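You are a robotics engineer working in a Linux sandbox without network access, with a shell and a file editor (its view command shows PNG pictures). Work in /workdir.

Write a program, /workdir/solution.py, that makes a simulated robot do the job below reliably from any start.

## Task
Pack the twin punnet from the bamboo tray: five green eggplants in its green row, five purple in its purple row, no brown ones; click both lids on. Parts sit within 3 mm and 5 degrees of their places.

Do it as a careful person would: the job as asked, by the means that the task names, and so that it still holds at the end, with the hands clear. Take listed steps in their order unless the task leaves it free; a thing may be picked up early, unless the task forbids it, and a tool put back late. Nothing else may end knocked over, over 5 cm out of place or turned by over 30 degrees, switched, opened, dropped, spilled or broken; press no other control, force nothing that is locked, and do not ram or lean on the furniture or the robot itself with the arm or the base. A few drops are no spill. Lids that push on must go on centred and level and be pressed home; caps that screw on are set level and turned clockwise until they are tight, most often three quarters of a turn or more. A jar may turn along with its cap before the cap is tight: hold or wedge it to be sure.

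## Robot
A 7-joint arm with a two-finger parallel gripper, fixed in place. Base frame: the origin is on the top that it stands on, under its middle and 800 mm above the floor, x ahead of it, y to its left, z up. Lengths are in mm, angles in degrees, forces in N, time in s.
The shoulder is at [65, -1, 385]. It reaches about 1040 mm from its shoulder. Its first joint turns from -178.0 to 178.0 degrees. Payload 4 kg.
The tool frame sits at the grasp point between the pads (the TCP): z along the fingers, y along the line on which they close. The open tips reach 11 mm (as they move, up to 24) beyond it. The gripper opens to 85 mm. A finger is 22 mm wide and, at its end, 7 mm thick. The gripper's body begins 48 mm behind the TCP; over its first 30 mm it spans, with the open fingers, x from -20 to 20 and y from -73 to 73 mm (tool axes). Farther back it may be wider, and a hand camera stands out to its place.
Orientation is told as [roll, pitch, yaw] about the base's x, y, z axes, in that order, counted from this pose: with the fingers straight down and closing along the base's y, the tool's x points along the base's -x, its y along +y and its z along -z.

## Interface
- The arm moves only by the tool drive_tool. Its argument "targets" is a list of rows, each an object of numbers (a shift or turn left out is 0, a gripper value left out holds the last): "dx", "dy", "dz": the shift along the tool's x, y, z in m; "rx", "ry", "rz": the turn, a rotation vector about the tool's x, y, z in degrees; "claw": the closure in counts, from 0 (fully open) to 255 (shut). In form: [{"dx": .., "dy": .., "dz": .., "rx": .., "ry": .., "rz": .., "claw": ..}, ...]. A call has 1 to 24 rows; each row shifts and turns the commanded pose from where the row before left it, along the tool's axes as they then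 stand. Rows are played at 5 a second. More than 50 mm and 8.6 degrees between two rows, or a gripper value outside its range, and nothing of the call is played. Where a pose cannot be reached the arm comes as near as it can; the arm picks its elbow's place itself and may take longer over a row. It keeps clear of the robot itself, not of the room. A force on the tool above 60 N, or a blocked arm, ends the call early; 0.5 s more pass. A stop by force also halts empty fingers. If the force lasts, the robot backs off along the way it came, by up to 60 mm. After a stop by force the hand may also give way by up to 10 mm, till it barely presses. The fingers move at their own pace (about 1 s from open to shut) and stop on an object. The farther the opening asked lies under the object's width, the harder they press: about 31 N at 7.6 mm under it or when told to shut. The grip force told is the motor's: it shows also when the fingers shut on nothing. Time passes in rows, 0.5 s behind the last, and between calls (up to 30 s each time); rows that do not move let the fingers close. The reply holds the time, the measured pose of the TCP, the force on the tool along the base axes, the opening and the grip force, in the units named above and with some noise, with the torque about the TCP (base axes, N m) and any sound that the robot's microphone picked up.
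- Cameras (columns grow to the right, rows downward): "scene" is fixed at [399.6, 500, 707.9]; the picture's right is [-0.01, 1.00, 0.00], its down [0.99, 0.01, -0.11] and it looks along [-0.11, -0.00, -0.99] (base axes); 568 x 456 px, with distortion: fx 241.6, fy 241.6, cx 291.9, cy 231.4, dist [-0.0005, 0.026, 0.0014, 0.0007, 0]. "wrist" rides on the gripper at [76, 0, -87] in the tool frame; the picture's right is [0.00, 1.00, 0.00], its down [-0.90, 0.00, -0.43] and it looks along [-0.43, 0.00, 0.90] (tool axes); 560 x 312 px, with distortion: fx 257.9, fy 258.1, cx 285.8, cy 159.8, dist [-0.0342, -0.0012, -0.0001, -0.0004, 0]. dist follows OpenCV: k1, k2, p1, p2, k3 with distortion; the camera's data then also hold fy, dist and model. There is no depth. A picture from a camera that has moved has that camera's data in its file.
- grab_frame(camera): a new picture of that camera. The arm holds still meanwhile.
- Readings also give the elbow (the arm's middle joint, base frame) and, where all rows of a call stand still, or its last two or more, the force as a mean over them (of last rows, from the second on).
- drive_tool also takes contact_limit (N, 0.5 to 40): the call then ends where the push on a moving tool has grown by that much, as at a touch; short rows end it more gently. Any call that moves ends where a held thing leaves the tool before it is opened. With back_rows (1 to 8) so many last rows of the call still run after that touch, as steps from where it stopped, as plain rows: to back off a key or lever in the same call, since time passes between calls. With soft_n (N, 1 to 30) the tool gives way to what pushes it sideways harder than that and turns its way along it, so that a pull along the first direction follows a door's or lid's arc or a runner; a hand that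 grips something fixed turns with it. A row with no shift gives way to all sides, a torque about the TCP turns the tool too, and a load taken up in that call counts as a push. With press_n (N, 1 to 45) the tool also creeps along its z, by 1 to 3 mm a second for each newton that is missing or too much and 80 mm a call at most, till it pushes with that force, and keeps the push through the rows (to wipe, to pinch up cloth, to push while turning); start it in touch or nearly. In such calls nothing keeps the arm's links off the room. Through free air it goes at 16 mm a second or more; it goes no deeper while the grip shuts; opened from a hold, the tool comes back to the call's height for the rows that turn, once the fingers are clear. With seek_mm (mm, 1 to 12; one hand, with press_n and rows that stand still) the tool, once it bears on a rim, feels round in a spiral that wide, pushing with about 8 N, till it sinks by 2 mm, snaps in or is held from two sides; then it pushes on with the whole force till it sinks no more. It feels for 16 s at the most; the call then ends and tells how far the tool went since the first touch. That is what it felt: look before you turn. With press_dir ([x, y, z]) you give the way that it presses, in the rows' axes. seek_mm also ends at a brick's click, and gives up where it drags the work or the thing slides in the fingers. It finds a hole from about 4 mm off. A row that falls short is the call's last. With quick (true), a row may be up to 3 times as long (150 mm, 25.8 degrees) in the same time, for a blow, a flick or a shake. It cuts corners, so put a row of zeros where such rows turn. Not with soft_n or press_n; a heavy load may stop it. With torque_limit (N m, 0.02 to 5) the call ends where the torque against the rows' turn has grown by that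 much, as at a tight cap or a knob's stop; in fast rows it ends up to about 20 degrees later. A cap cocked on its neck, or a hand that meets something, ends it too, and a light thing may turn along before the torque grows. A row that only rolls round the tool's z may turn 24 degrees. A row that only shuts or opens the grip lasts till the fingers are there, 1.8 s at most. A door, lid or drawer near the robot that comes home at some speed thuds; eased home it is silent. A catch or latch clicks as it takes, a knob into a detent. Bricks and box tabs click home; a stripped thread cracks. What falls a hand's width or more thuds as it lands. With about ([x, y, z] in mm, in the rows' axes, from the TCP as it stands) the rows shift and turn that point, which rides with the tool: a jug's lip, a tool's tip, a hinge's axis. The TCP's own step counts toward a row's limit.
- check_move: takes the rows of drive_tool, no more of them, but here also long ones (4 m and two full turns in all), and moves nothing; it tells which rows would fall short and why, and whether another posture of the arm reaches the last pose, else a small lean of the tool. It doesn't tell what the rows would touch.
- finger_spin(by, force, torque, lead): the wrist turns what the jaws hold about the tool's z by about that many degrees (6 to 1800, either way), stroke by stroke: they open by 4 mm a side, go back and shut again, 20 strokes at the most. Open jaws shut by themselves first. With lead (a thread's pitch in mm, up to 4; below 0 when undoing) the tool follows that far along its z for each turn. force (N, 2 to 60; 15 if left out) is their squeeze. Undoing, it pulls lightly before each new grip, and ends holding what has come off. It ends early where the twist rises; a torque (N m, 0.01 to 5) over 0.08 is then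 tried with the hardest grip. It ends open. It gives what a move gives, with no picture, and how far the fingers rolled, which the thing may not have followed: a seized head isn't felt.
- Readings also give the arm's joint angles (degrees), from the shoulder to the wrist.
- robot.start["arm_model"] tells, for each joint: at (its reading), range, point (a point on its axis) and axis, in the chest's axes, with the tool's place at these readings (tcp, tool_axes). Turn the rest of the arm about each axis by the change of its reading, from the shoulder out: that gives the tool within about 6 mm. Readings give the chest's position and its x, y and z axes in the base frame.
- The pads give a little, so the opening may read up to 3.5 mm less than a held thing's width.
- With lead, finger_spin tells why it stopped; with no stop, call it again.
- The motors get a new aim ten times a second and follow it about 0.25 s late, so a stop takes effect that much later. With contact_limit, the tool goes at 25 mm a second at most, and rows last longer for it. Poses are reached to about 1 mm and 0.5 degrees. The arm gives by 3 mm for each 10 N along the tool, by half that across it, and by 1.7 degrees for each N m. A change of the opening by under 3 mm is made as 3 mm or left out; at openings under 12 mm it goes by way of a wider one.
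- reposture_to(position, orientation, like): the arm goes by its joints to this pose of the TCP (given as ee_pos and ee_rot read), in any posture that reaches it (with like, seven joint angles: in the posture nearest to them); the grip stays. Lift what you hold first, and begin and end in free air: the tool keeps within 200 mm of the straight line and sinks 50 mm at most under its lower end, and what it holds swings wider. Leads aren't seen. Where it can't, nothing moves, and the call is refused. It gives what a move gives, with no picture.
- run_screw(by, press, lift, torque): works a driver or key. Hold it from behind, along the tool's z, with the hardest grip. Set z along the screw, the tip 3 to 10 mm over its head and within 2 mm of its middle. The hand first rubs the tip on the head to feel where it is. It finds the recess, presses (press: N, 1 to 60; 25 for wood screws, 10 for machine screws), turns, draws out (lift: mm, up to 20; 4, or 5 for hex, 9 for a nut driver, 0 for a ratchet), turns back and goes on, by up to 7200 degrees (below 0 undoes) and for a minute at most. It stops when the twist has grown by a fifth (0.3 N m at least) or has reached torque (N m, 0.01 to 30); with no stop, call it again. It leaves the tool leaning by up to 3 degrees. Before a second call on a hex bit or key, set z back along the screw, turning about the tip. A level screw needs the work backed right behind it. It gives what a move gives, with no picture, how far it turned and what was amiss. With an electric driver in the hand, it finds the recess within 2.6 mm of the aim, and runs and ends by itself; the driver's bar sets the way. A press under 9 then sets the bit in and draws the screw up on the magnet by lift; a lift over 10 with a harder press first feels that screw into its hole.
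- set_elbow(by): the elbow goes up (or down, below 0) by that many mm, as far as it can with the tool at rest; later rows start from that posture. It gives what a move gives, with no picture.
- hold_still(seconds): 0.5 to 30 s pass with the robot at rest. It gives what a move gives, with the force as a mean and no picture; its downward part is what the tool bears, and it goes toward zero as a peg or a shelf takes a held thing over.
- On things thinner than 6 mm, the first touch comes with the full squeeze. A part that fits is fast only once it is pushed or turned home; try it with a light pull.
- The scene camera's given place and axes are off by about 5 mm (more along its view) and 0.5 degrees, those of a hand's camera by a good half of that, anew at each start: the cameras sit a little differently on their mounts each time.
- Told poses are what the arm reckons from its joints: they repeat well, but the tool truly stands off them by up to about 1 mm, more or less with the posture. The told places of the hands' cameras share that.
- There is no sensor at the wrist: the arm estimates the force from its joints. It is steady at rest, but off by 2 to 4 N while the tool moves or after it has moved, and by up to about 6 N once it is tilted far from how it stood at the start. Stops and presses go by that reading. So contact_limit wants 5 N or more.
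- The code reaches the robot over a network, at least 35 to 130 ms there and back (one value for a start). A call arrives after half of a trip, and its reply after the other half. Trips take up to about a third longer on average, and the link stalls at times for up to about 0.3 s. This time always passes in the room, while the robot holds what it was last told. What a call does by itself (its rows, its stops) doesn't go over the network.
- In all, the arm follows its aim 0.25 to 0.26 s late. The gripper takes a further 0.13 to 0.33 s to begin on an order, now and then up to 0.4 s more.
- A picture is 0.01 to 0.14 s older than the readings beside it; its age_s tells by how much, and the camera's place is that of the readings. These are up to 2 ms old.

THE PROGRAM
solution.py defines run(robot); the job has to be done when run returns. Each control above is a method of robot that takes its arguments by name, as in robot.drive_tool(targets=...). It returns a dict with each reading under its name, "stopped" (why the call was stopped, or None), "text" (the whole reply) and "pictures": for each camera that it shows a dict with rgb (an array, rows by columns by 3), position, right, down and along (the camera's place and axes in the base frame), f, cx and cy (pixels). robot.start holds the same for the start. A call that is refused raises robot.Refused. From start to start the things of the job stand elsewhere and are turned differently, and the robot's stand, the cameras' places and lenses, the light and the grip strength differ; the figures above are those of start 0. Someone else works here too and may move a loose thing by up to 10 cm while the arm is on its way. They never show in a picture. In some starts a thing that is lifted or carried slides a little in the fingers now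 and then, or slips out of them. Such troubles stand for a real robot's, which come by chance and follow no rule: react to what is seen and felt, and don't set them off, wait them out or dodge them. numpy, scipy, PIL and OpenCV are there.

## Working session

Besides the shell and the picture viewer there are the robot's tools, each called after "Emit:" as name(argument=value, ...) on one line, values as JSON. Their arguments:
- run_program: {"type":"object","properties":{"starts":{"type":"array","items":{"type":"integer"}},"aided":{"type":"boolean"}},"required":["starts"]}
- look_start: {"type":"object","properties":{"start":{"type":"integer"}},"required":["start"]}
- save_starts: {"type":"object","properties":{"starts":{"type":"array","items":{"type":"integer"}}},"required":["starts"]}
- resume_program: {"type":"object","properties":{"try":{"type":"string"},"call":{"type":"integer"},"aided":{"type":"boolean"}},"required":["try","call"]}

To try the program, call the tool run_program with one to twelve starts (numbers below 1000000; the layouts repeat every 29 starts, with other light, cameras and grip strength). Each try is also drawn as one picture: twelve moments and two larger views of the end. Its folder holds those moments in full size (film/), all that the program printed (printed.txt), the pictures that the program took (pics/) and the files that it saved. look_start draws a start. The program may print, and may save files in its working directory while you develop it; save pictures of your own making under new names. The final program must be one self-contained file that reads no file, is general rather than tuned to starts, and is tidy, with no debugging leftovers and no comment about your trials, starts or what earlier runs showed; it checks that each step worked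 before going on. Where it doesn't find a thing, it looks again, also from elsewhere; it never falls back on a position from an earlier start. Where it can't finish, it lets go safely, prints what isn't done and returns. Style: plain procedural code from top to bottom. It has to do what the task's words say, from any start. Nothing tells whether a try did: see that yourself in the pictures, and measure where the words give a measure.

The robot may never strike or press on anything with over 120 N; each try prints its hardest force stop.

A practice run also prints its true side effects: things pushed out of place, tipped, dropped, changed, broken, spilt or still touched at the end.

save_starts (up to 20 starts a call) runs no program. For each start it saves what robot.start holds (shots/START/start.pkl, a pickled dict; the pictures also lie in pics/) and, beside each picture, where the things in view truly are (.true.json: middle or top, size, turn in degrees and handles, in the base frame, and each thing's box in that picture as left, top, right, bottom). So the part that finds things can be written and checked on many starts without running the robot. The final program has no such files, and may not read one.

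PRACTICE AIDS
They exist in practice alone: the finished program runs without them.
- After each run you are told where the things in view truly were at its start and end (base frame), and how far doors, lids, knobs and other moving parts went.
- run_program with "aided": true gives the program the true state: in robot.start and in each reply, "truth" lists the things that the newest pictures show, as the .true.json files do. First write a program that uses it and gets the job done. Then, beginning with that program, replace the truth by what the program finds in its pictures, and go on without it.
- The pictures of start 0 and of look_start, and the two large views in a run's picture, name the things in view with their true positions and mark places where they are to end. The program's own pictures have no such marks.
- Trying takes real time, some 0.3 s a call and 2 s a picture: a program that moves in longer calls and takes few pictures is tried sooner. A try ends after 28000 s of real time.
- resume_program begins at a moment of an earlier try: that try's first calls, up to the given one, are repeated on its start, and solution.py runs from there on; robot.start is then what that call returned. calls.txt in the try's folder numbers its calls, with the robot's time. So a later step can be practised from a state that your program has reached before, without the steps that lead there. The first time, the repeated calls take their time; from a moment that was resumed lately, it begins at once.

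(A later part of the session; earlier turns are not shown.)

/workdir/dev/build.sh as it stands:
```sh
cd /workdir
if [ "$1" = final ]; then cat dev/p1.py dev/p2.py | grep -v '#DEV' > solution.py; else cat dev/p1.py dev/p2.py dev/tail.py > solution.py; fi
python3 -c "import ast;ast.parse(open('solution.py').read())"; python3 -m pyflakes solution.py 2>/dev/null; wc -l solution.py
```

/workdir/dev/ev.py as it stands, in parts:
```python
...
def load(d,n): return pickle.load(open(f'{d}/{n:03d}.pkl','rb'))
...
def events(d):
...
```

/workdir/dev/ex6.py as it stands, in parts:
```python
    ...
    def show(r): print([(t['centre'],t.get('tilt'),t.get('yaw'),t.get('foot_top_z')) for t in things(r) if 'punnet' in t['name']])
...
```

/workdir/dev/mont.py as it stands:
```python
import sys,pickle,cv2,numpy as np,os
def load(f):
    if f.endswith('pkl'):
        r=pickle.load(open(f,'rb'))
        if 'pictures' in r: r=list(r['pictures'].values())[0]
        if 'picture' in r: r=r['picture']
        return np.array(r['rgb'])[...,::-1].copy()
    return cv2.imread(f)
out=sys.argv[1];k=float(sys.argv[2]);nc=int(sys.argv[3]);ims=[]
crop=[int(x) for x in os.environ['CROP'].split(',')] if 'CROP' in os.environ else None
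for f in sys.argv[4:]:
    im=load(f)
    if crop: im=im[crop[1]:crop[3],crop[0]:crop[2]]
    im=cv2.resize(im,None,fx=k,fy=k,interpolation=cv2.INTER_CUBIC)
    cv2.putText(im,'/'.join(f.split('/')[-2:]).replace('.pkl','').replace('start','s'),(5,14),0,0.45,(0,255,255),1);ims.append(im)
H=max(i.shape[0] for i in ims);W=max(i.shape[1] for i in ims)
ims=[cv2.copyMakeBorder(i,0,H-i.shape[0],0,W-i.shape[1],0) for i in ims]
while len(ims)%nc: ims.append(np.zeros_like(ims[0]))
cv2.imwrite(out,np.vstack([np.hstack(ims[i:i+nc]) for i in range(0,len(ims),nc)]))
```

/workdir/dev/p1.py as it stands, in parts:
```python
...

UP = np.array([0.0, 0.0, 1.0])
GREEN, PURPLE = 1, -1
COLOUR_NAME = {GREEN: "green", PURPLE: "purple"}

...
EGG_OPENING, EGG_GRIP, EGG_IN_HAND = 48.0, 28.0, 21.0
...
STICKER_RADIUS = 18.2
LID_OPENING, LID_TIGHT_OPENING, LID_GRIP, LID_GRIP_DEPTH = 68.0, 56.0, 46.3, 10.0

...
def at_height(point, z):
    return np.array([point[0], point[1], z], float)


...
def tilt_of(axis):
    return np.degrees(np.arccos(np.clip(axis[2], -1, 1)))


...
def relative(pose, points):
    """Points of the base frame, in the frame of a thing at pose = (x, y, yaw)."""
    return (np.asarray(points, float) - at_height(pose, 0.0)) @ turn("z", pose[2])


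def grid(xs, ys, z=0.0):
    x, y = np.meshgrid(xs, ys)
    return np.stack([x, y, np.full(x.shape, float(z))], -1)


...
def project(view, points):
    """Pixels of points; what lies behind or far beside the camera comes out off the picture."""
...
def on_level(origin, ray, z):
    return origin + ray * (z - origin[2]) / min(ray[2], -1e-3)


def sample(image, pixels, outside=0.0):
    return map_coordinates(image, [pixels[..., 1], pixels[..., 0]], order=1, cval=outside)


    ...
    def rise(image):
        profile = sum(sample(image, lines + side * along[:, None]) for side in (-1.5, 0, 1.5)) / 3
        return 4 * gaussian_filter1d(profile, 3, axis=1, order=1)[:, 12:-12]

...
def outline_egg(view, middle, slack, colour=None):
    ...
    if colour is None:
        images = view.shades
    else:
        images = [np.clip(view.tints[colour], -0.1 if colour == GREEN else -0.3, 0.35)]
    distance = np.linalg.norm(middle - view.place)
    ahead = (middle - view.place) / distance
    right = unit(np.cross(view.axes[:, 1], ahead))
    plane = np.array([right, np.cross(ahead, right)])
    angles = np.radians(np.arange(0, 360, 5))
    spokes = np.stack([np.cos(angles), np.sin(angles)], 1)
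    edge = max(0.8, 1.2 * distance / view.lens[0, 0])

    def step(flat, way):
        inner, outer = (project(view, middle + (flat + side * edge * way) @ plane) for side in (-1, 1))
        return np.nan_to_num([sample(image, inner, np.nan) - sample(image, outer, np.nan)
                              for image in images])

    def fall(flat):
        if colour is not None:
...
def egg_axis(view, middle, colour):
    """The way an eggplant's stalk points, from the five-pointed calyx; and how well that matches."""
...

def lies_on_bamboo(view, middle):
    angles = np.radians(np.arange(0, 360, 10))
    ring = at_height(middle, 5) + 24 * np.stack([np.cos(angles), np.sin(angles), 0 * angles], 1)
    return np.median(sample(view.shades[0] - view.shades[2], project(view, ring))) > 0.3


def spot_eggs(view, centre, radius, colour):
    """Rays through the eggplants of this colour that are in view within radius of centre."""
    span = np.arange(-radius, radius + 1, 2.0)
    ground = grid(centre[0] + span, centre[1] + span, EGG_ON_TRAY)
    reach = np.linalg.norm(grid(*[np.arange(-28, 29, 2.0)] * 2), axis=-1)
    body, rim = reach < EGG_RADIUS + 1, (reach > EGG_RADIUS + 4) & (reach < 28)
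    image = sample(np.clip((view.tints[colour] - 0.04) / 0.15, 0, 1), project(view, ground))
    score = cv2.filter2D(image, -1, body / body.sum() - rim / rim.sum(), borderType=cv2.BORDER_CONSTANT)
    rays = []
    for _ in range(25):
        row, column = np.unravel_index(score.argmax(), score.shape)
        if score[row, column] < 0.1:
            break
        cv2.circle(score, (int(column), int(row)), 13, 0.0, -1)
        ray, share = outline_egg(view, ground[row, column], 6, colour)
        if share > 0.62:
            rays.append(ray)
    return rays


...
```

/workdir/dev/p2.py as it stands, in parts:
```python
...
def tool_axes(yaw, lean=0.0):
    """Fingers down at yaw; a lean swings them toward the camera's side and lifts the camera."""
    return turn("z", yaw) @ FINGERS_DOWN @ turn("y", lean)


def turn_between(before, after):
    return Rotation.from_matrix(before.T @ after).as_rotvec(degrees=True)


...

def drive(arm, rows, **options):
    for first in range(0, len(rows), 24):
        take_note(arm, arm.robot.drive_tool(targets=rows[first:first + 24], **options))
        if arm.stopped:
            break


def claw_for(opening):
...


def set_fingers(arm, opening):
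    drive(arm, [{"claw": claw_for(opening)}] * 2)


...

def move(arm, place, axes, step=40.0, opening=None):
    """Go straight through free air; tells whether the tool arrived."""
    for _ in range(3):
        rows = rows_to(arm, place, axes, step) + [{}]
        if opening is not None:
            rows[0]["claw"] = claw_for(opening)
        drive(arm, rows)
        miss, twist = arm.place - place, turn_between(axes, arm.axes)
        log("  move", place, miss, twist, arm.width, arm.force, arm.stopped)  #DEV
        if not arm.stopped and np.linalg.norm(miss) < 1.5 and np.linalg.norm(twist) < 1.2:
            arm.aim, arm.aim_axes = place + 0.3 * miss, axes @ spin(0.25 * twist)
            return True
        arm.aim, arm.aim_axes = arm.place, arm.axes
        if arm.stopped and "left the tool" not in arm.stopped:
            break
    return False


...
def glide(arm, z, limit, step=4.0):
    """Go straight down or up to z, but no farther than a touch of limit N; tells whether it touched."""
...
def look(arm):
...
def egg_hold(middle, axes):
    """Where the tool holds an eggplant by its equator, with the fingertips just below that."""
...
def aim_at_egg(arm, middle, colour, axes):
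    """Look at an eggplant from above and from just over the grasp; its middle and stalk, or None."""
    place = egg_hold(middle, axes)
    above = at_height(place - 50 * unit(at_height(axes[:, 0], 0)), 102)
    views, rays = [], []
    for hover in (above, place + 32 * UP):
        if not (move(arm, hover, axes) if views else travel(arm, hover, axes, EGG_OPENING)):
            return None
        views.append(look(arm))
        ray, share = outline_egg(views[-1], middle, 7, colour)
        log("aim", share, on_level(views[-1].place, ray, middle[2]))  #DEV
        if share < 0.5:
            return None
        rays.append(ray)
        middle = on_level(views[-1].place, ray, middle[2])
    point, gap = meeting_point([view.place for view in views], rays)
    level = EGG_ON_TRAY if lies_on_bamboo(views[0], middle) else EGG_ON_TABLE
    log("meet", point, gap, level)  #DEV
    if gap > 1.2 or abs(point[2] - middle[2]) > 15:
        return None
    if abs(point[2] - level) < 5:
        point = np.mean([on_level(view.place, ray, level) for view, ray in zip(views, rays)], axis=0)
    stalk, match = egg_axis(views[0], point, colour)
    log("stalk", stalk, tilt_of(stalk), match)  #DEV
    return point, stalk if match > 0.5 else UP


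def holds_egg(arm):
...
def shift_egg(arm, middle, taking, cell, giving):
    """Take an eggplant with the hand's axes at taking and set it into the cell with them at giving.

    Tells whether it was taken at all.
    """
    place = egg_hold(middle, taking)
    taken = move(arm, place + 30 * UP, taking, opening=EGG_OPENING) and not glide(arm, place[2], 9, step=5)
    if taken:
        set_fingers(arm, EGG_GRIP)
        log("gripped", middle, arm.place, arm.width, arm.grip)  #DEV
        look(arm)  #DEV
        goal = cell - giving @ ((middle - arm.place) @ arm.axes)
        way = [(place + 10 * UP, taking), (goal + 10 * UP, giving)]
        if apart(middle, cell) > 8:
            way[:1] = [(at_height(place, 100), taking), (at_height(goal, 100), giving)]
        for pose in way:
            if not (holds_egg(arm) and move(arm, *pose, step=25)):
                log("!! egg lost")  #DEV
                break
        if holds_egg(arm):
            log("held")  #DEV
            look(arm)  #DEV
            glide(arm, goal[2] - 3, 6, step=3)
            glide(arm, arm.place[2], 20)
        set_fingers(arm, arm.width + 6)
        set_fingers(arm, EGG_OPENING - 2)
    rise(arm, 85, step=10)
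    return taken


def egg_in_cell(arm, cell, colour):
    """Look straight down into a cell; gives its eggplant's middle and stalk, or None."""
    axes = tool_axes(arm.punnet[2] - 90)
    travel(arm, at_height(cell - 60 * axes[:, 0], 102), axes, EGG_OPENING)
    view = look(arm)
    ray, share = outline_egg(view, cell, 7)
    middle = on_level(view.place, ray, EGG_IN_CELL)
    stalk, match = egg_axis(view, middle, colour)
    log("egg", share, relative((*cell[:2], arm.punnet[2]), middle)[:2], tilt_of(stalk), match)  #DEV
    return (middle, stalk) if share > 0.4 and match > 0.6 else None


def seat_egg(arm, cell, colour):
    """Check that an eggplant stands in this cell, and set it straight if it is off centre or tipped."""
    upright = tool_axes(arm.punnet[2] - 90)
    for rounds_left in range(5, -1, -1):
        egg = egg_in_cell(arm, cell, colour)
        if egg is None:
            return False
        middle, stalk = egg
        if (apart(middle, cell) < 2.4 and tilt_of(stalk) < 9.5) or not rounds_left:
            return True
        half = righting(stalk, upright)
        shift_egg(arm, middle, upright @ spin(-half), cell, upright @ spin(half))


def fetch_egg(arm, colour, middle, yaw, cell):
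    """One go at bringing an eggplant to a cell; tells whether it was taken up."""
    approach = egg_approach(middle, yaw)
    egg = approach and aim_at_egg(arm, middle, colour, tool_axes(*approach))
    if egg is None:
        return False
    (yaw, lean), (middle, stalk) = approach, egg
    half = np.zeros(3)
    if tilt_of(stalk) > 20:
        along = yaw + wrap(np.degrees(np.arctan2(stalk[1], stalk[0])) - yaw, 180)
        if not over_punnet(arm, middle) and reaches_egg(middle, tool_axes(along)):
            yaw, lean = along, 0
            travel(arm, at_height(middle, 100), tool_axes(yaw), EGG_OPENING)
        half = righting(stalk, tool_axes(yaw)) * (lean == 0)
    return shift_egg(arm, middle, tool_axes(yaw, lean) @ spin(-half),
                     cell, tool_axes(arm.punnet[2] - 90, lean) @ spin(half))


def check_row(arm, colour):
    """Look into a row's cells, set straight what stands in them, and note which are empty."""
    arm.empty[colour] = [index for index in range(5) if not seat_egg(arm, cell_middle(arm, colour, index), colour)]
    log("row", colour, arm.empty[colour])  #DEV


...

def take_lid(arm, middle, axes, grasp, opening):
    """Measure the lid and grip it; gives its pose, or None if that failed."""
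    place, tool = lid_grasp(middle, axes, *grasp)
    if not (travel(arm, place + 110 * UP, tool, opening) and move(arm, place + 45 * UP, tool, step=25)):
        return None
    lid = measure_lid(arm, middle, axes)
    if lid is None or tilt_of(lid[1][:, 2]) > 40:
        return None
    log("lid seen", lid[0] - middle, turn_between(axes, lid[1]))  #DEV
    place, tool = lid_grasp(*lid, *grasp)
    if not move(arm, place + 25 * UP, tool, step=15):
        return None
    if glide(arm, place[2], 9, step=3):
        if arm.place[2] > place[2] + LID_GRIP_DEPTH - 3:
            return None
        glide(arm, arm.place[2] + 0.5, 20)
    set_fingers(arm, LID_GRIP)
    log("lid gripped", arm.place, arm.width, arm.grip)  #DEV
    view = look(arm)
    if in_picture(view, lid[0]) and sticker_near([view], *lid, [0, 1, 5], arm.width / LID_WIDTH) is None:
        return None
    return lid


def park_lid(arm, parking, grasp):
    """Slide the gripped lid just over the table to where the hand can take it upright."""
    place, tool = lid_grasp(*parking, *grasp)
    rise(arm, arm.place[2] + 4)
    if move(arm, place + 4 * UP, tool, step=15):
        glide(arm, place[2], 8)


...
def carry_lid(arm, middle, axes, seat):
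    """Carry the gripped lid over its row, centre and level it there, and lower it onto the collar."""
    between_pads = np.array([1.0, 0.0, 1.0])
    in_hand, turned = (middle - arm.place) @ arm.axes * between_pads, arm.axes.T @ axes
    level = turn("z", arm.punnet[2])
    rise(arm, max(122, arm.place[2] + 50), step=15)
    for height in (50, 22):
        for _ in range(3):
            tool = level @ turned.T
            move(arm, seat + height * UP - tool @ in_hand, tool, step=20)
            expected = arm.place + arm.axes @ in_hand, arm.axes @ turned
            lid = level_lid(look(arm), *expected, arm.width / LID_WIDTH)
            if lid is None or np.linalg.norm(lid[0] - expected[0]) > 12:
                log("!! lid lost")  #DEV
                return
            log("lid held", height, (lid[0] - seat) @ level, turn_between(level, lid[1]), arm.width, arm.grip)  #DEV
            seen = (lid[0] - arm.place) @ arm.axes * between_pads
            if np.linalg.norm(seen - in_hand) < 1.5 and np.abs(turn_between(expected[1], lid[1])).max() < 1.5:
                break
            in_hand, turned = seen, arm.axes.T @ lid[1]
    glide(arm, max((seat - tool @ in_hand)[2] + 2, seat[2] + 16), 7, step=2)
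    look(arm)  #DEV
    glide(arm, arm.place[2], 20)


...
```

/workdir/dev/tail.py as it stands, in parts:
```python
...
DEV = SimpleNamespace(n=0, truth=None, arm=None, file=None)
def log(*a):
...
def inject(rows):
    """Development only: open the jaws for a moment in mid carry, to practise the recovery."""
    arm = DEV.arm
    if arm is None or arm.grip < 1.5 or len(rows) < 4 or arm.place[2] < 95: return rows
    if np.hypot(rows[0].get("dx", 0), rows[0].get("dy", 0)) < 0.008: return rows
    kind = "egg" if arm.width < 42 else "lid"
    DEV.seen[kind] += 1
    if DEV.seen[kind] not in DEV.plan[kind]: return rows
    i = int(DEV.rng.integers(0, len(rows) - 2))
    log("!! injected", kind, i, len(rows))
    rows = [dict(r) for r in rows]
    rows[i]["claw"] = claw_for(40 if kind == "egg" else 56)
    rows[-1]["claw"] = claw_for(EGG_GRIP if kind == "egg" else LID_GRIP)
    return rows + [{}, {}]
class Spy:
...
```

Emit:
resume_program(try="015_start112", call=246)

```text
start 112: the program ran to its end; ended at 742 s after 463 calls; force stops 0; side effects: none; picture: runs/018_start112/film.png
truly, at the start (base frame, mm): trimmed eggplant middle [509.0, 579.0, 24.0], turned 10.0 degrees; trimmed eggplant middle [469.0, 541.0, 24.0], turned 150.0 degrees; trimmed eggplant middle [429.0, 501.0, 24.0], turned -25.0 degrees; trimmed eggplant middle [510.0, 499.0, 24.0], turned 44.0 degrees; trimmed eggplant middle [468.0, 459.0, 24.0], turned 36.0 degrees; trimmed eggplant middle [596.0, 493.0, 24.0], turned -105.0 degrees; trimmed eggplant middle [552.0, 456.0, 24.0], turned -52.0 degrees; trimmed eggplant middle [508.0, 412.0, 24.0], turned 122.0 degrees; trimmed eggplant middle [589.0, 413.0, 24.0], turned -165.0 degrees; trimmed eggplant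 middle [548.0, 374.0, 24.0], turned -139.0 degrees; punnet lid middle [282.0, 254.0, 21.0], turned -133.0 degrees; punnet lid middle [197.0, 159.0, 21.0], turned -109.0 degrees; twin punnet middle [379.0, 332.0, 18.0], turned -135.0 degrees
truly, at the end (base frame, mm): trimmed eggplant middle [340.0, 415.0, 31.0], turned 93.0 degrees; trimmed eggplant middle [328.0, 342.0, 31.0], turned 149.0 degrees; trimmed eggplant middle [431.0, 325.0, 31.0], turned -25.0 degrees; trimmed eggplant middle [356.0, 311.0, 31.0], turned 44.0 degrees; trimmed eggplant middle [462.0, 295.0, 31.0], turned 36.0 degrees; trimmed eggplant middle [297.0, 371.0, 31.0], turned -13.0 degrees; trimmed eggplant middle [371.0, 385.0, 31.0], turned -52.0 degrees; trimmed eggplant middle [417.0, 251.0, 31.0], turned 121.0 degrees; trimmed eggplant middle [401.0, 355.0, 31.0], turned -165.0 degrees; trimmed eggplant middle [386.0, 281.0, 31.0], turned -139.0 degrees; punnet lid middle [274.0, 256.0, 21.0], turned -132.0 degrees; punnet lid middle [197.0, 159.0, 21.0], turned -109.0 degrees; twin punnet middle [379.0, 333.0, 18.0], turned -135.0 degrees; bamboo tray middle [530.0, 476.0, 8.0], turned -136.0 degrees; spoiled eggplant middle [553.0, 538.0, 24.0], turned 143.0 degrees; spoiled eggplant middle [632.0, 452.0, 24.0], turned 172.0 degrees
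51 0:50.8/1.2 0:50.2/2.3 0:49.5/2.1 0:49.5/2.1 0:50.2/2.1 1:50.2/2.2
50 0:50.2/1.0 0:49.2/3.2 0:48.8/2.7 0:49.2/2.4 1:50.2/2.0 2:50.2/1.7
49 0:47.2/5.5 3:47.9/4.0 7:48.5/3.4 0:49.2/2.9 5:48.5/3.1 0:49.2/2.1
48 0:48.5/3.0 0:48.5/3.3 0:48.5/3.5 9:51.2/5.6 5:47.5/4.9 1:46.9/5.1
46.5 0:47.2/5.4 0:45.9/7.8 0:47.2/5.4 5:45.2/8.2 0:46.5/5.8 1:46.5/5.3
45 2:44.9/8.1 0:45.9/4.7 9:45.9/7.0 6:45.2/5.9 0:44.6/9.0 0:44.9/6.8
43.5 9:49.2/0.9 8:46.9/10.3 0:44.9/4.7 0:43.6/8.9 0:44.9/5.5 9:41.6/27.0
```

```bash
cd /workdir && cat dev/p1.py dev/p2.py dev/tail.py > solution.py; cat >> solution.py <<'E'

def run(robot):
    def d(rows):
        r = robot.drive_tool(targets=rows); return r['width'], r['grip_force']
    c = claw_for
    for asks in ((51.5, 48.2), (51, 47.6), (50.5, 47.1), (52.5, 49.2), (55, 50), (55, 49)):
        out = []
        for i in range(8):
            d([{"claw": c(62)}, {}])
            d([{"claw": c(asks[0])}, {}, {}, {}])
            seq = [d([{"claw": c(asks[1])}] * 2)] + [d([{}]) for _ in range(6)]
            w = np.array(seq)[:, 0]
            k = max([0] + [j + 1 for j in range(7) if abs(w[j] - w[-1]) > 0.45])
            out.append(f"{k}:{w[-1]:.1f}/{seq[-1][1]:.1f}")
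        print(asks, *out)
    d([{"claw": c(62)}, {}])
E
```

```text
(no output)
```

Emit:
resume_program(try="015_start112", call=246)

```text
start 112: the program ran to its end; ended at 741 s after 433 calls; force stops 0; side effects: none; picture: runs/019_start112/film.png
truly, at the start (base frame, mm): trimmed eggplant middle [509.0, 579.0, 24.0], turned 10.0 degrees; trimmed eggplant middle [469.0, 541.0, 24.0], turned 150.0 degrees; trimmed eggplant middle [429.0, 501.0, 24.0], turned -25.0 degrees; trimmed eggplant middle [510.0, 499.0, 24.0], turned 44.0 degrees; trimmed eggplant middle [468.0, 459.0, 24.0], turned 36.0 degrees; trimmed eggplant middle [596.0, 493.0, 24.0], turned -105.0 degrees; trimmed eggplant middle [552.0, 456.0, 24.0], turned -52.0 degrees; trimmed eggplant middle [508.0, 412.0, 24.0], turned 122.0 degrees; trimmed eggplant middle [589.0, 413.0, 24.0], turned -165.0 degrees; trimmed eggplant middle [548.0, 374.0, 24.0], turned -139.0 degrees; punnet lid middle [282.0, 254.0, 21.0], turned -133.0 degrees; punnet lid middle [197.0, 159.0, 21.0], turned -109.0 degrees; twin punnet middle [379.0, 332.0, 18.0], turned -135.0 degrees
truly, at the end (base frame, mm): trimmed eggplant middle [340.0, 415.0, 31.0], turned 93.0 degrees; trimmed eggplant middle [328.0, 342.0, 31.0], turned 149.0 degrees; trimmed eggplant middle [431.0, 325.0, 31.0], turned -25.0 degrees; trimmed eggplant middle [356.0, 311.0, 31.0], turned 44.0 degrees; trimmed eggplant middle [462.0, 295.0, 31.0], turned 36.0 degrees; trimmed eggplant middle [297.0, 371.0, 31.0], turned -13.0 degrees; trimmed eggplant middle [371.0, 385.0, 31.0], turned -52.0 degrees; trimmed eggplant middle [417.0, 251.0, 31.0], turned 121.0 degrees; trimmed eggplant middle [401.0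, 355.0, 31.0], turned -165.0 degrees; trimmed eggplant middle [386.0, 281.0, 31.0], turned -139.0 degrees; punnet lid middle [279.0, 255.0, 21.0], turned -133.0 degrees; punnet lid middle [197.0, 159.0, 21.0], turned -109.0 degrees; twin punnet middle [379.0, 333.0, 18.0], turned -135.0 degrees; bamboo tray middle [530.0, 476.0, 8.0], turned -136.0 degrees; spoiled eggplant middle [553.0, 538.0, 24.0], turned 143.0 degrees; spoiled eggplant middle [632.0, 452.0, 24.0], turned 172.0 degrees
(51.5, 48.2) 0:47.5/4.5 0:47.5/4.5 0:47.9/3.6 0:48.5/3.6 0:47.9/3.7 2:47.5/4.5 2:48.5/3.3 1:47.9/4.0
(51, 47.6) 2:48.5/3.5 0:47.2/5.2 2:46.9/6.1 0:47.5/4.3 0:46.9/6.2 0:47.2/4.3 0:46.9/6.1 1:47.9/2.6
(50.5, 47.1) 0:46.5/6.6 0:47.2/5.2 0:46.5/6.4 2:46.9/5.2 0:47.2/5.0 0:46.5/5.6 2:47.2/4.6 0:46.5/6.3
(52.5, 49.2) 1:49.5/1.3 0:47.9/3.3 0:48.8/2.5 0:47.9/3.9 0:49.5/1.8 0:47.9/3.8 0:48.5/3.0 0:47.5/4.1
(55, 50) 0:48.8/2.4 0:48.8/3.3 0:48.8/3.0 0:50.2/1.3 0:48.5/3.6 0:50.2/2.2 0:49.2/2.5 0:48.8/2.7
(55, 49) 0:49.2/1.8 1:48.5/3.5 0:49.2/2.6 0:47.9/3.8 2:48.8/3.1 2:49.2/2.7 0:48.8/2.4 2:49.2/1.7
```

```bash
cd /workdir && for s in 119 124; do echo = $s; sed -n '/injected egg/,$p' runs/016_start$s/log.txt | grep -v -E "  move|sink" | sed -E 's/call [0-9]+ //; s/\.0//g' | cut -c1-120 | head -44; done
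```

```text
= 119
!! injected egg 4 9
!! egg lost
  pic 27 [('ant', [452, 286, 31], 131, 3)]
egg 0.36 [ 1.3 -0.3] 84.21 0.43
!! egg failed
  pic 28 []
egg 0.69 [ 0.  -0.4] 32 0.91
  pic 29 [('ant', [452, 286, 31], 131, 3)]
egg 0.54 [2.  0.6] 68.34 0.26
  pic 30 []
egg 0.47 [1.6 1.4] 72.61 0.54
  pic 31 []
egg 0.44 [-2.  -0.9] 62.69 0.58
  pic 32 []
egg 0.39 [ 0.2 -2.1] 16.48 0.37
row -1 [1, 2, 3, 4]
  pic 33 
survey [(1, [243, 82]), (1, [211, -99]), (1, [206, -43]), (-1, [93, -69]), (-1, [264, -38]), (-1, [188, 75]), (-1, [198,
== egg -1 [528.3 384.2  23. ] to [422.  315.6  30. ]
  pic 34 []
aim 0.96 [528.2 383.7  23. ]
  pic 35 [('ant', [526, 384, 17], 81, 93)]
aim 0.93 [527.8 385.   23. ]
meet [528.  383.2  19.5] 0.25 180
stalk [-0.5 -0.   0.9] 28.22 0.19
gripped [528.  382.7  18. ] [528.2 382.7  39.5] 32.80 11.40
  pic 36 [('ant', [525, 384, 17], 99, 103)]
held
  pic 37 [('ant', [419, 315, 38], 144, 103)]
  pic 38 [('ant', [452, 286, 31], 131, 3)]
egg 0.64 [ 2.8 -2.8] 37.60 0.49
!! egg failed
  pic 39 []
egg 0.74 [-0.1 -0.4] 4.86 0.91
  pic 40 [('ant', [452, 286, 31], 131, 3)]
egg 0.68 [ 2.5 -2.2] 27.85 0.54
  pic 41 [('ant', [422, 315, 29], 122, 93)]
egg 0.36 [-1.2 -1.9] 41.96 0.50
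  pic 42 []
egg 0.44 [ 1.3 -0.5] 59.43 0.49
  pic 43 []
egg 0.35 [ 0.6 -0.6] 28.79 0.43
row -1 [1, 2, 3, 4]
  pic 44 
= 124
!! injected egg 5 14
!! egg lost
  pic 52 [('ant', [522, 60, 31], 100, 3)]
egg 0.35 [ 2.6 -1. ] 36.79 0.44
!! egg failed
  pic 53 []
egg 0.83 [-0.5 -1.1] 2.62 0.92
  pic 54 [('ant', [522, -67, 31], 171, 3)]
egg 0.61 [0.2 1.3] 1.35 0.94
  pic 55 [('ant', [522, -24, 31], 71, 3)]
egg 0.60 [ 1.6 -1. ] 6.83 0.94
  pic 56 [('ant', [523, 17, 31], -5, 3)]
egg 0.53 [-0.4  0.5] 3.18 0.95
  pic 57 [('ant', [522, 60, 31], 100, 3)]
egg 0.39 [ 2.  -1.5] 34.41 0.39
row -1 [4]
  pic 58 
survey [(1, [257, 81]), (-1, [152, 18])]
== egg -1 [705.3  35.6  23. ] to [522.3 102.   30. ]
  pic 59 []
aim 10 [705.5  35.6  23. ]
  pic 60 [('ant', [708, 36, 20], -76, 127)]
aim 0.97 [706.2  36.2  23. ]
meet [705.2  35.3  20.4] 03 230
stalk [-0.6  0.   0.8] 38.34 0.34
gripped [705.8  35.9  23. ] [705.9  35.9  43.9] 33.20 12.90
  pic 61 [('ant', [708, 36, 20], -76, 127)]
held
  pic 62 [('ant', [523, 104, 37], -31, 126)]
  pic 63 [('ant', [522, 60, 31], 100, 3)]
egg 0.69 [ 1.9 -0.6] 41.97 0.53
!! egg failed
  pic 64 []
egg 0.79 [-0.6 -0.6] 2.68 0.92
  pic 65 [('ant', [522, -67, 31], 171, 3)]
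egg 0.65 [0.1 2.4] 3.75 0.94
  pic 66 [('ant', [522, -24, 31], 71, 3)]
egg 0.64 [ 0.9 -0.9] 5.94 0.94
  pic 67 [('ant', [523, 17, 31], -5, 3)]
egg 0.58 [-0.1  0.4] 3.62 0.95
  pic 68 [('ant', [522, 60, 31], 100, 3)]
egg 0.79 [ 1.5 -0.7] 375 0.60
row -1 [4]
  pic 69 
```

```bash
cd /workdir && CROP=215,15,365,135 python3 dev/mont.py dev/a.png 1.7 6 runs/016_start119/{034,038,031,028,041,032}.pkl runs/016_start124/{059,063,052,056,068,053}.pkl $(for s in 120 121 122; do n=$(sed -n '/injected egg/,$p' runs/016_start$s/log.txt | grep -B1 -E "^(aim|egg )" | grep pic | awk '{print $2}' | sed -n '7p;9p;10p;12p'); for i in $n; do printf "runs/016_start$s/%03d.pkl " $i; done; done)
```

```text
(no output)
```

View /workdir/dev/a.png

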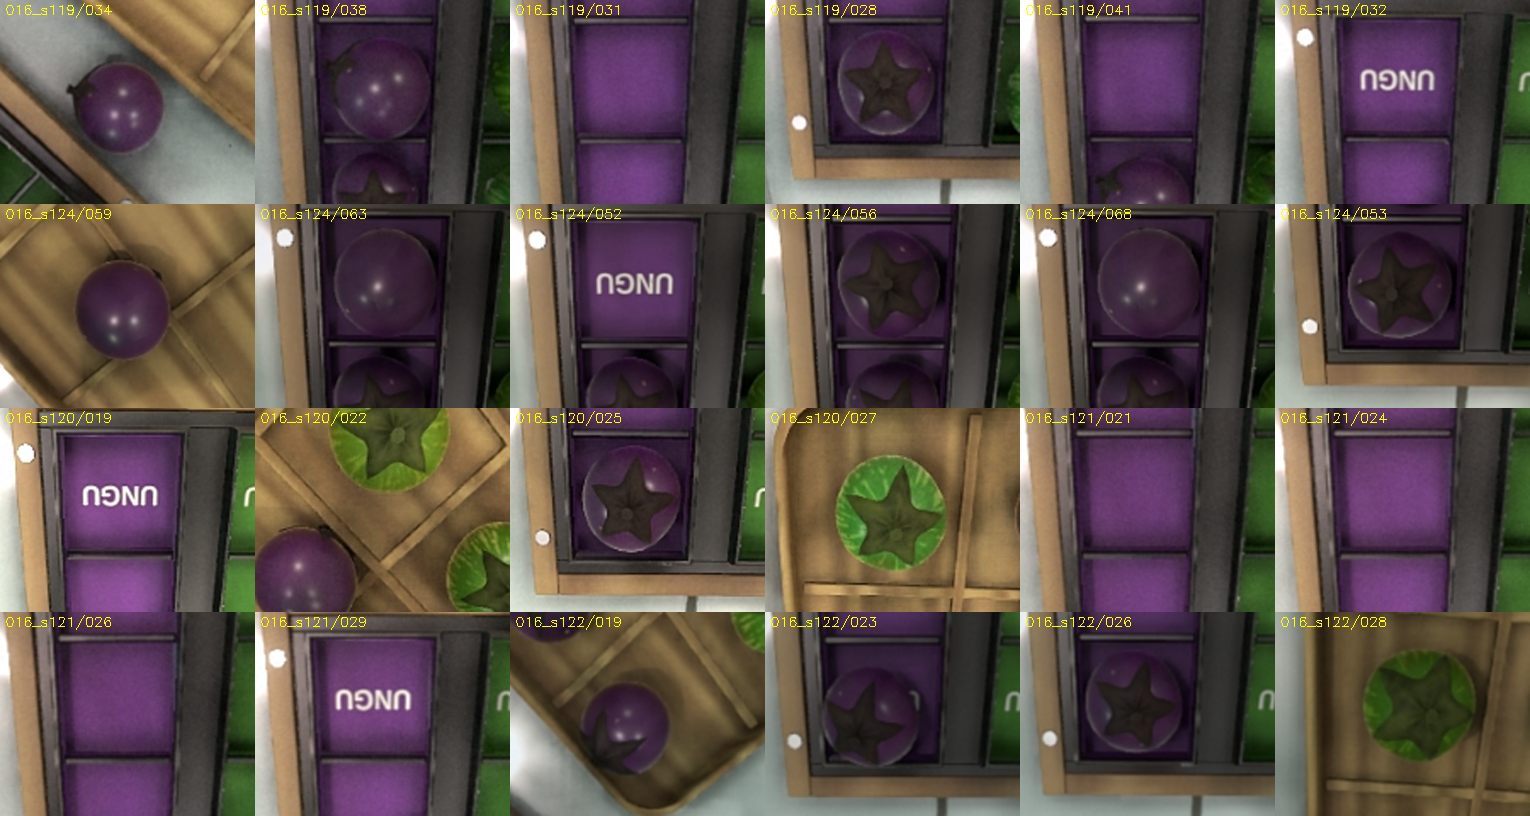

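```bash
cd /workdir && cat runs/01[345]_start*/log.txt | grep "^egg " | awk '{print $2, $NF}' | python3 -c "
import sys,numpy as np
a=np.loadtxt(sys.stdin);print(len(a),np.sort(a[:,0])[:12],np.sort(a[:,1])[:12])"
python3 - <<'E'
s=open('dev/p2.py').read()
def rep(a,b):
    global s
    assert s.count(a)==1,(s.count(a),a)
    s=s.replace(a,b)
rep('''its middle and stalk, or None."""
    place = egg_hold(middle, axes)''','''gives its middle, or None."""
    place = egg_hold(middle, axes)''')
rep('''    if abs(point[2] - level) < 5:
        point = np.mean([on_level(view.place, ray, level) for view, ray in zip(views, rays)], axis=0)
    stalk, match = egg_axis(views[0], point, colour)
    log("stalk", stalk, tilt_of(stalk), match)  #DEV
    return point, stalk if match > 0.5 else UP
''','''    if abs(point[2] - level) > 5:
        return point
    return np.mean([on_level(view.place, ray, level) for view, ray in zip(views, rays)], axis=0)
''')
rep('''    Tells whether it was taken at all.
    """
    place = egg_hold(middle, taking)
    taken = move(arm, place + 30 * UP, taking, opening=EGG_OPENING) and not glide(arm, place[2], 9, step=5)
    if taken:
        set_fingers(arm, EGG_GRIP)
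''','''    Tells whether the fingers closed on one.
    """
    place = egg_hold(middle, taking)
    taken = False
    if move(arm, place + 30 * UP, taking, opening=EGG_OPENING) and not glide(arm, place[2], 9, step=5):
        set_fingers(arm, EGG_GRIP)
        taken = holds_egg(arm)
''')
rep('''    """Look straight down into a cell; gives its eggplant's middle and stalk, or None."""''',
'''    """Look straight down into a cell; gives its eggplant's middle and stalk, each None if it doesn't show."""''')
rep('''    return (middle, stalk) if share > 0.4 and match > 0.6 else None
''','''    if share < 0.35 or not has_colour(view, middle, colour):
        return None, None
    return middle, stalk if match > 0.72 else None
''')
rep('''    """Check that an eggplant stands in this cell, and set it straight if it is off centre or tipped."""
''','''    """Tell whether an eggplant is in this cell, and set it straight if it is off centre or tipped.

    Where no calyx shows, the fingers feel whether there is one.
    """
''')
rep('''        egg = egg_in_cell(arm, cell, colour)
        if egg is None:
            return False
        middle, stalk = egg
''','''        middle, stalk = egg_in_cell(arm, cell, colour)
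        if stalk is None:
            return middle is not None and shift_egg(arm, middle, upright, cell, upright)
''')
a=s.index("    egg = approach and aim_at_egg");b=s.index("def check_row")
s=s[:a]+'''    if approach is None:
        return False
    taking, giving = tool_axes(*approach), tool_axes(arm.punnet[2] - 90, approach[1])
    middle = aim_at_egg(arm, middle, colour, taking)
    return middle is not None and shift_egg(arm, middle, taking, cell, giving)


'''+s[b:]
rep('''def take_lid(''','''def grip_lid(arm):
    """Close softly on the springy lid; tells whether the grip has come to rest on it."""
    drive(arm, [{"claw": claw_for(LID_TOUCH)}, {}, {}, {}])
    set_fingers(arm, LID_GRIP)
    widths = [arm.width]
    for _ in range(10):
        drive(arm, [{}])
        widths.append(arm.width)
        if len(widths) > 2 and np.ptp(widths[-3:]) < 0.5 and arm.grip > 1.2:
            log("lid gripped", arm.place, widths, arm.grip)  #DEV
            return True
    log("!! lid grip", widths, arm.grip)  #DEV
    return False


def take_lid(''')
rep('''    set_fingers(arm, LID_GRIP)
    log("lid gripped", arm.place, arm.width, arm.grip)  #DEV
    view = look(arm)
''','''    if not grip_lid(arm):
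        return None
    view = look(arm)
''')
rep('''    if move(arm, place + 4 * UP, tool, step=15):
        glide(arm, place[2], 8)
''','''    move(arm, place + 4 * UP, tool, step=5, contact_limit=7)
    glide(arm, place[2], 8)
''')
rep('''def move(arm, place, axes, step=40.0, opening=None):''','''def move(arm, place, axes, step=40.0, opening=None, **options):''')
rep('''        drive(arm, rows)
        miss, twist''','''        drive(arm, rows, **options)
        miss, twist''')
rep('''    rise(arm, max(122, arm.place[2] + 50), step=15)
    for height in (50, 22):
        for _ in range(3):
            tool = level @ turned.T
            move(arm, seat + height * UP - tool @ in_hand, tool, step=20)
''','''    on_row = np.linalg.norm(middle - seat) < 14 and np.linalg.norm(turn_between(level, axes)) < 5
    rise(arm, arm.place[2] + 10 if on_row else max(122, arm.place[2] + 50), step=18)
    for height in (16,) if on_row else (50, 22):
        for _ in range(3):
            tool = level @ turned.T
            move(arm, seat + height * UP - tool @ in_hand, tool, step=30)
''')
open('dev/p2.py','w').write(s)
s=open('dev/p1.py').read()
rep("LID_OPENING, LID_TIGHT_OPENING, LID_GRIP, LID_GRIP_DEPTH = 68.0, 56.0, 46.3, 10.0","LID_OPENING, LID_TIGHT_OPENING, LID_TOUCH, LID_GRIP = 68.0, 56.0, 51.5, 48.0\nLID_GRIP_DEPTH = 10.0")
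rep('''def lies_on_bamboo''','''def has_colour(view, middle, colour):
    pixels = project(view, middle + grid(*[np.arange(-10, 11.0)] * 2))
    return np.percentile(sample(view.tints[colour], pixels), 85) > max(0.05, np.percentile(
        sample(view.tints[-colour], pixels), 85))


def lies_on_bamboo''')
open('dev/p1.py','w').write(s)
E
cat > dev/t9.py <<'E'
import sys;sys.path.insert(0,'/workdir/dev')
from ev import *
A=[]
for d in sorted(glob.glob('/workdir/runs/01[345]_start*')):
    for tag,n,l in events(d):
        if tag!='check': continue
        r=load(d,n);p,R=r['ee'];v=view(r);m=at_height(p+60*R[:,0],30);c=int(np.sign(relative(r['punnet'],m)[0]))
        ring=m+13*np.stack([np.cos(np.radians(np.arange(0,360,5))),np.sin(np.radians(np.arange(0,360,5))),np.zeros(72)],1)
        px=project(v,ring);A.append([c]+[np.percentile(sample(v.tints[k],px),70) for k in (c,-c)])
A=np.array(A);np.set_printoptions(precision=2)
for c in (1,-1): B=A[A[:,0]==c];print(c,np.percentile(B[:,1],[0,2,50]),np.percentile(B[:,2],[50,98,100]))
E
python3 dev/t9.py
```

```text
302 [0.47 0.5  0.5  0.53 0.53 0.53 0.54 0.56 0.56 0.56 0.56 0.56] [0.72 0.75 0.75 0.75 0.75 0.76 0.76 0.77 0.77 0.78 0.78 0.78]
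1 [0.18 0.2  0.35] [-0.86 -0.68 -0.65]
-1 [0.29 0.32 0.39] [-0.32 -0.26 -0.21]
```

```bash
cd /workdir && python3 - <<'E'
def rep(a,b):
    global s
    assert s.count(a)==1,(s.count(a),a)
    s=s.replace(a,b)
s=open('dev/p1.py').read()
a=s.index("def has_colour");b=s.index("def spot_eggs")
s=s[:a]+'''def has_colour(view, middle, colour):
    return np.percentile(sample(view.tints[colour], project(view, middle + 13 * CIRCLE)), 70) > 0.08


def lies_on_bamboo(view, middle):
    warmth = view.shades[0] - view.shades[2]
    return np.median(sample(warmth, project(view, at_height(middle, 5) + 24 * CIRCLE))) > 0.3


'''+s[b:]
rep('''UP = np.array([0.0, 0.0, 1.0])
''','''UP = np.array([0.0, 0.0, 1.0])
CIRCLE = np.array([(np.cos(angle), np.sin(angle), 0.0) for angle in np.radians(np.arange(0, 360, 5))])
''')
rep('''    angles = np.radians(np.arange(0, 360, 5))
    spokes = np.stack([np.cos(angles), np.sin(angles)], 1)
''','''    spokes = CIRCLE[:, :2]
''')
open('dev/p1.py','w').write(s)
s=open('dev/p2.py').read()
rep("match > 0.72","match > 0.66")
rep("step=5, contact_limit=7","step=5, contact_limit=8")
open('dev/p2.py','w').write(s)
s=open('dev/tail.py').read()
rep("i = int(DEV.rng.integers(0, len(rows) - 2))","i = int(DEV.rng.integers(0, len(rows) - 2)) if kind == 'egg' else int(DEV.rng.integers(max(0, len(rows) - 5), len(rows) - 1))")
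rep("rows[-1][\"claw\"] = claw_for(EGG_GRIP if kind == \"egg\" else LID_GRIP)\n    return rows + [{}, {}]","return rows + [{}, {}, {\"claw\": claw_for(EGG_GRIP if kind == \"egg\" else LID_GRIP)}]")
open('dev/tail.py','w').write(s)
E
sh dev/build.sh
```

```text
1105 solution.py
```

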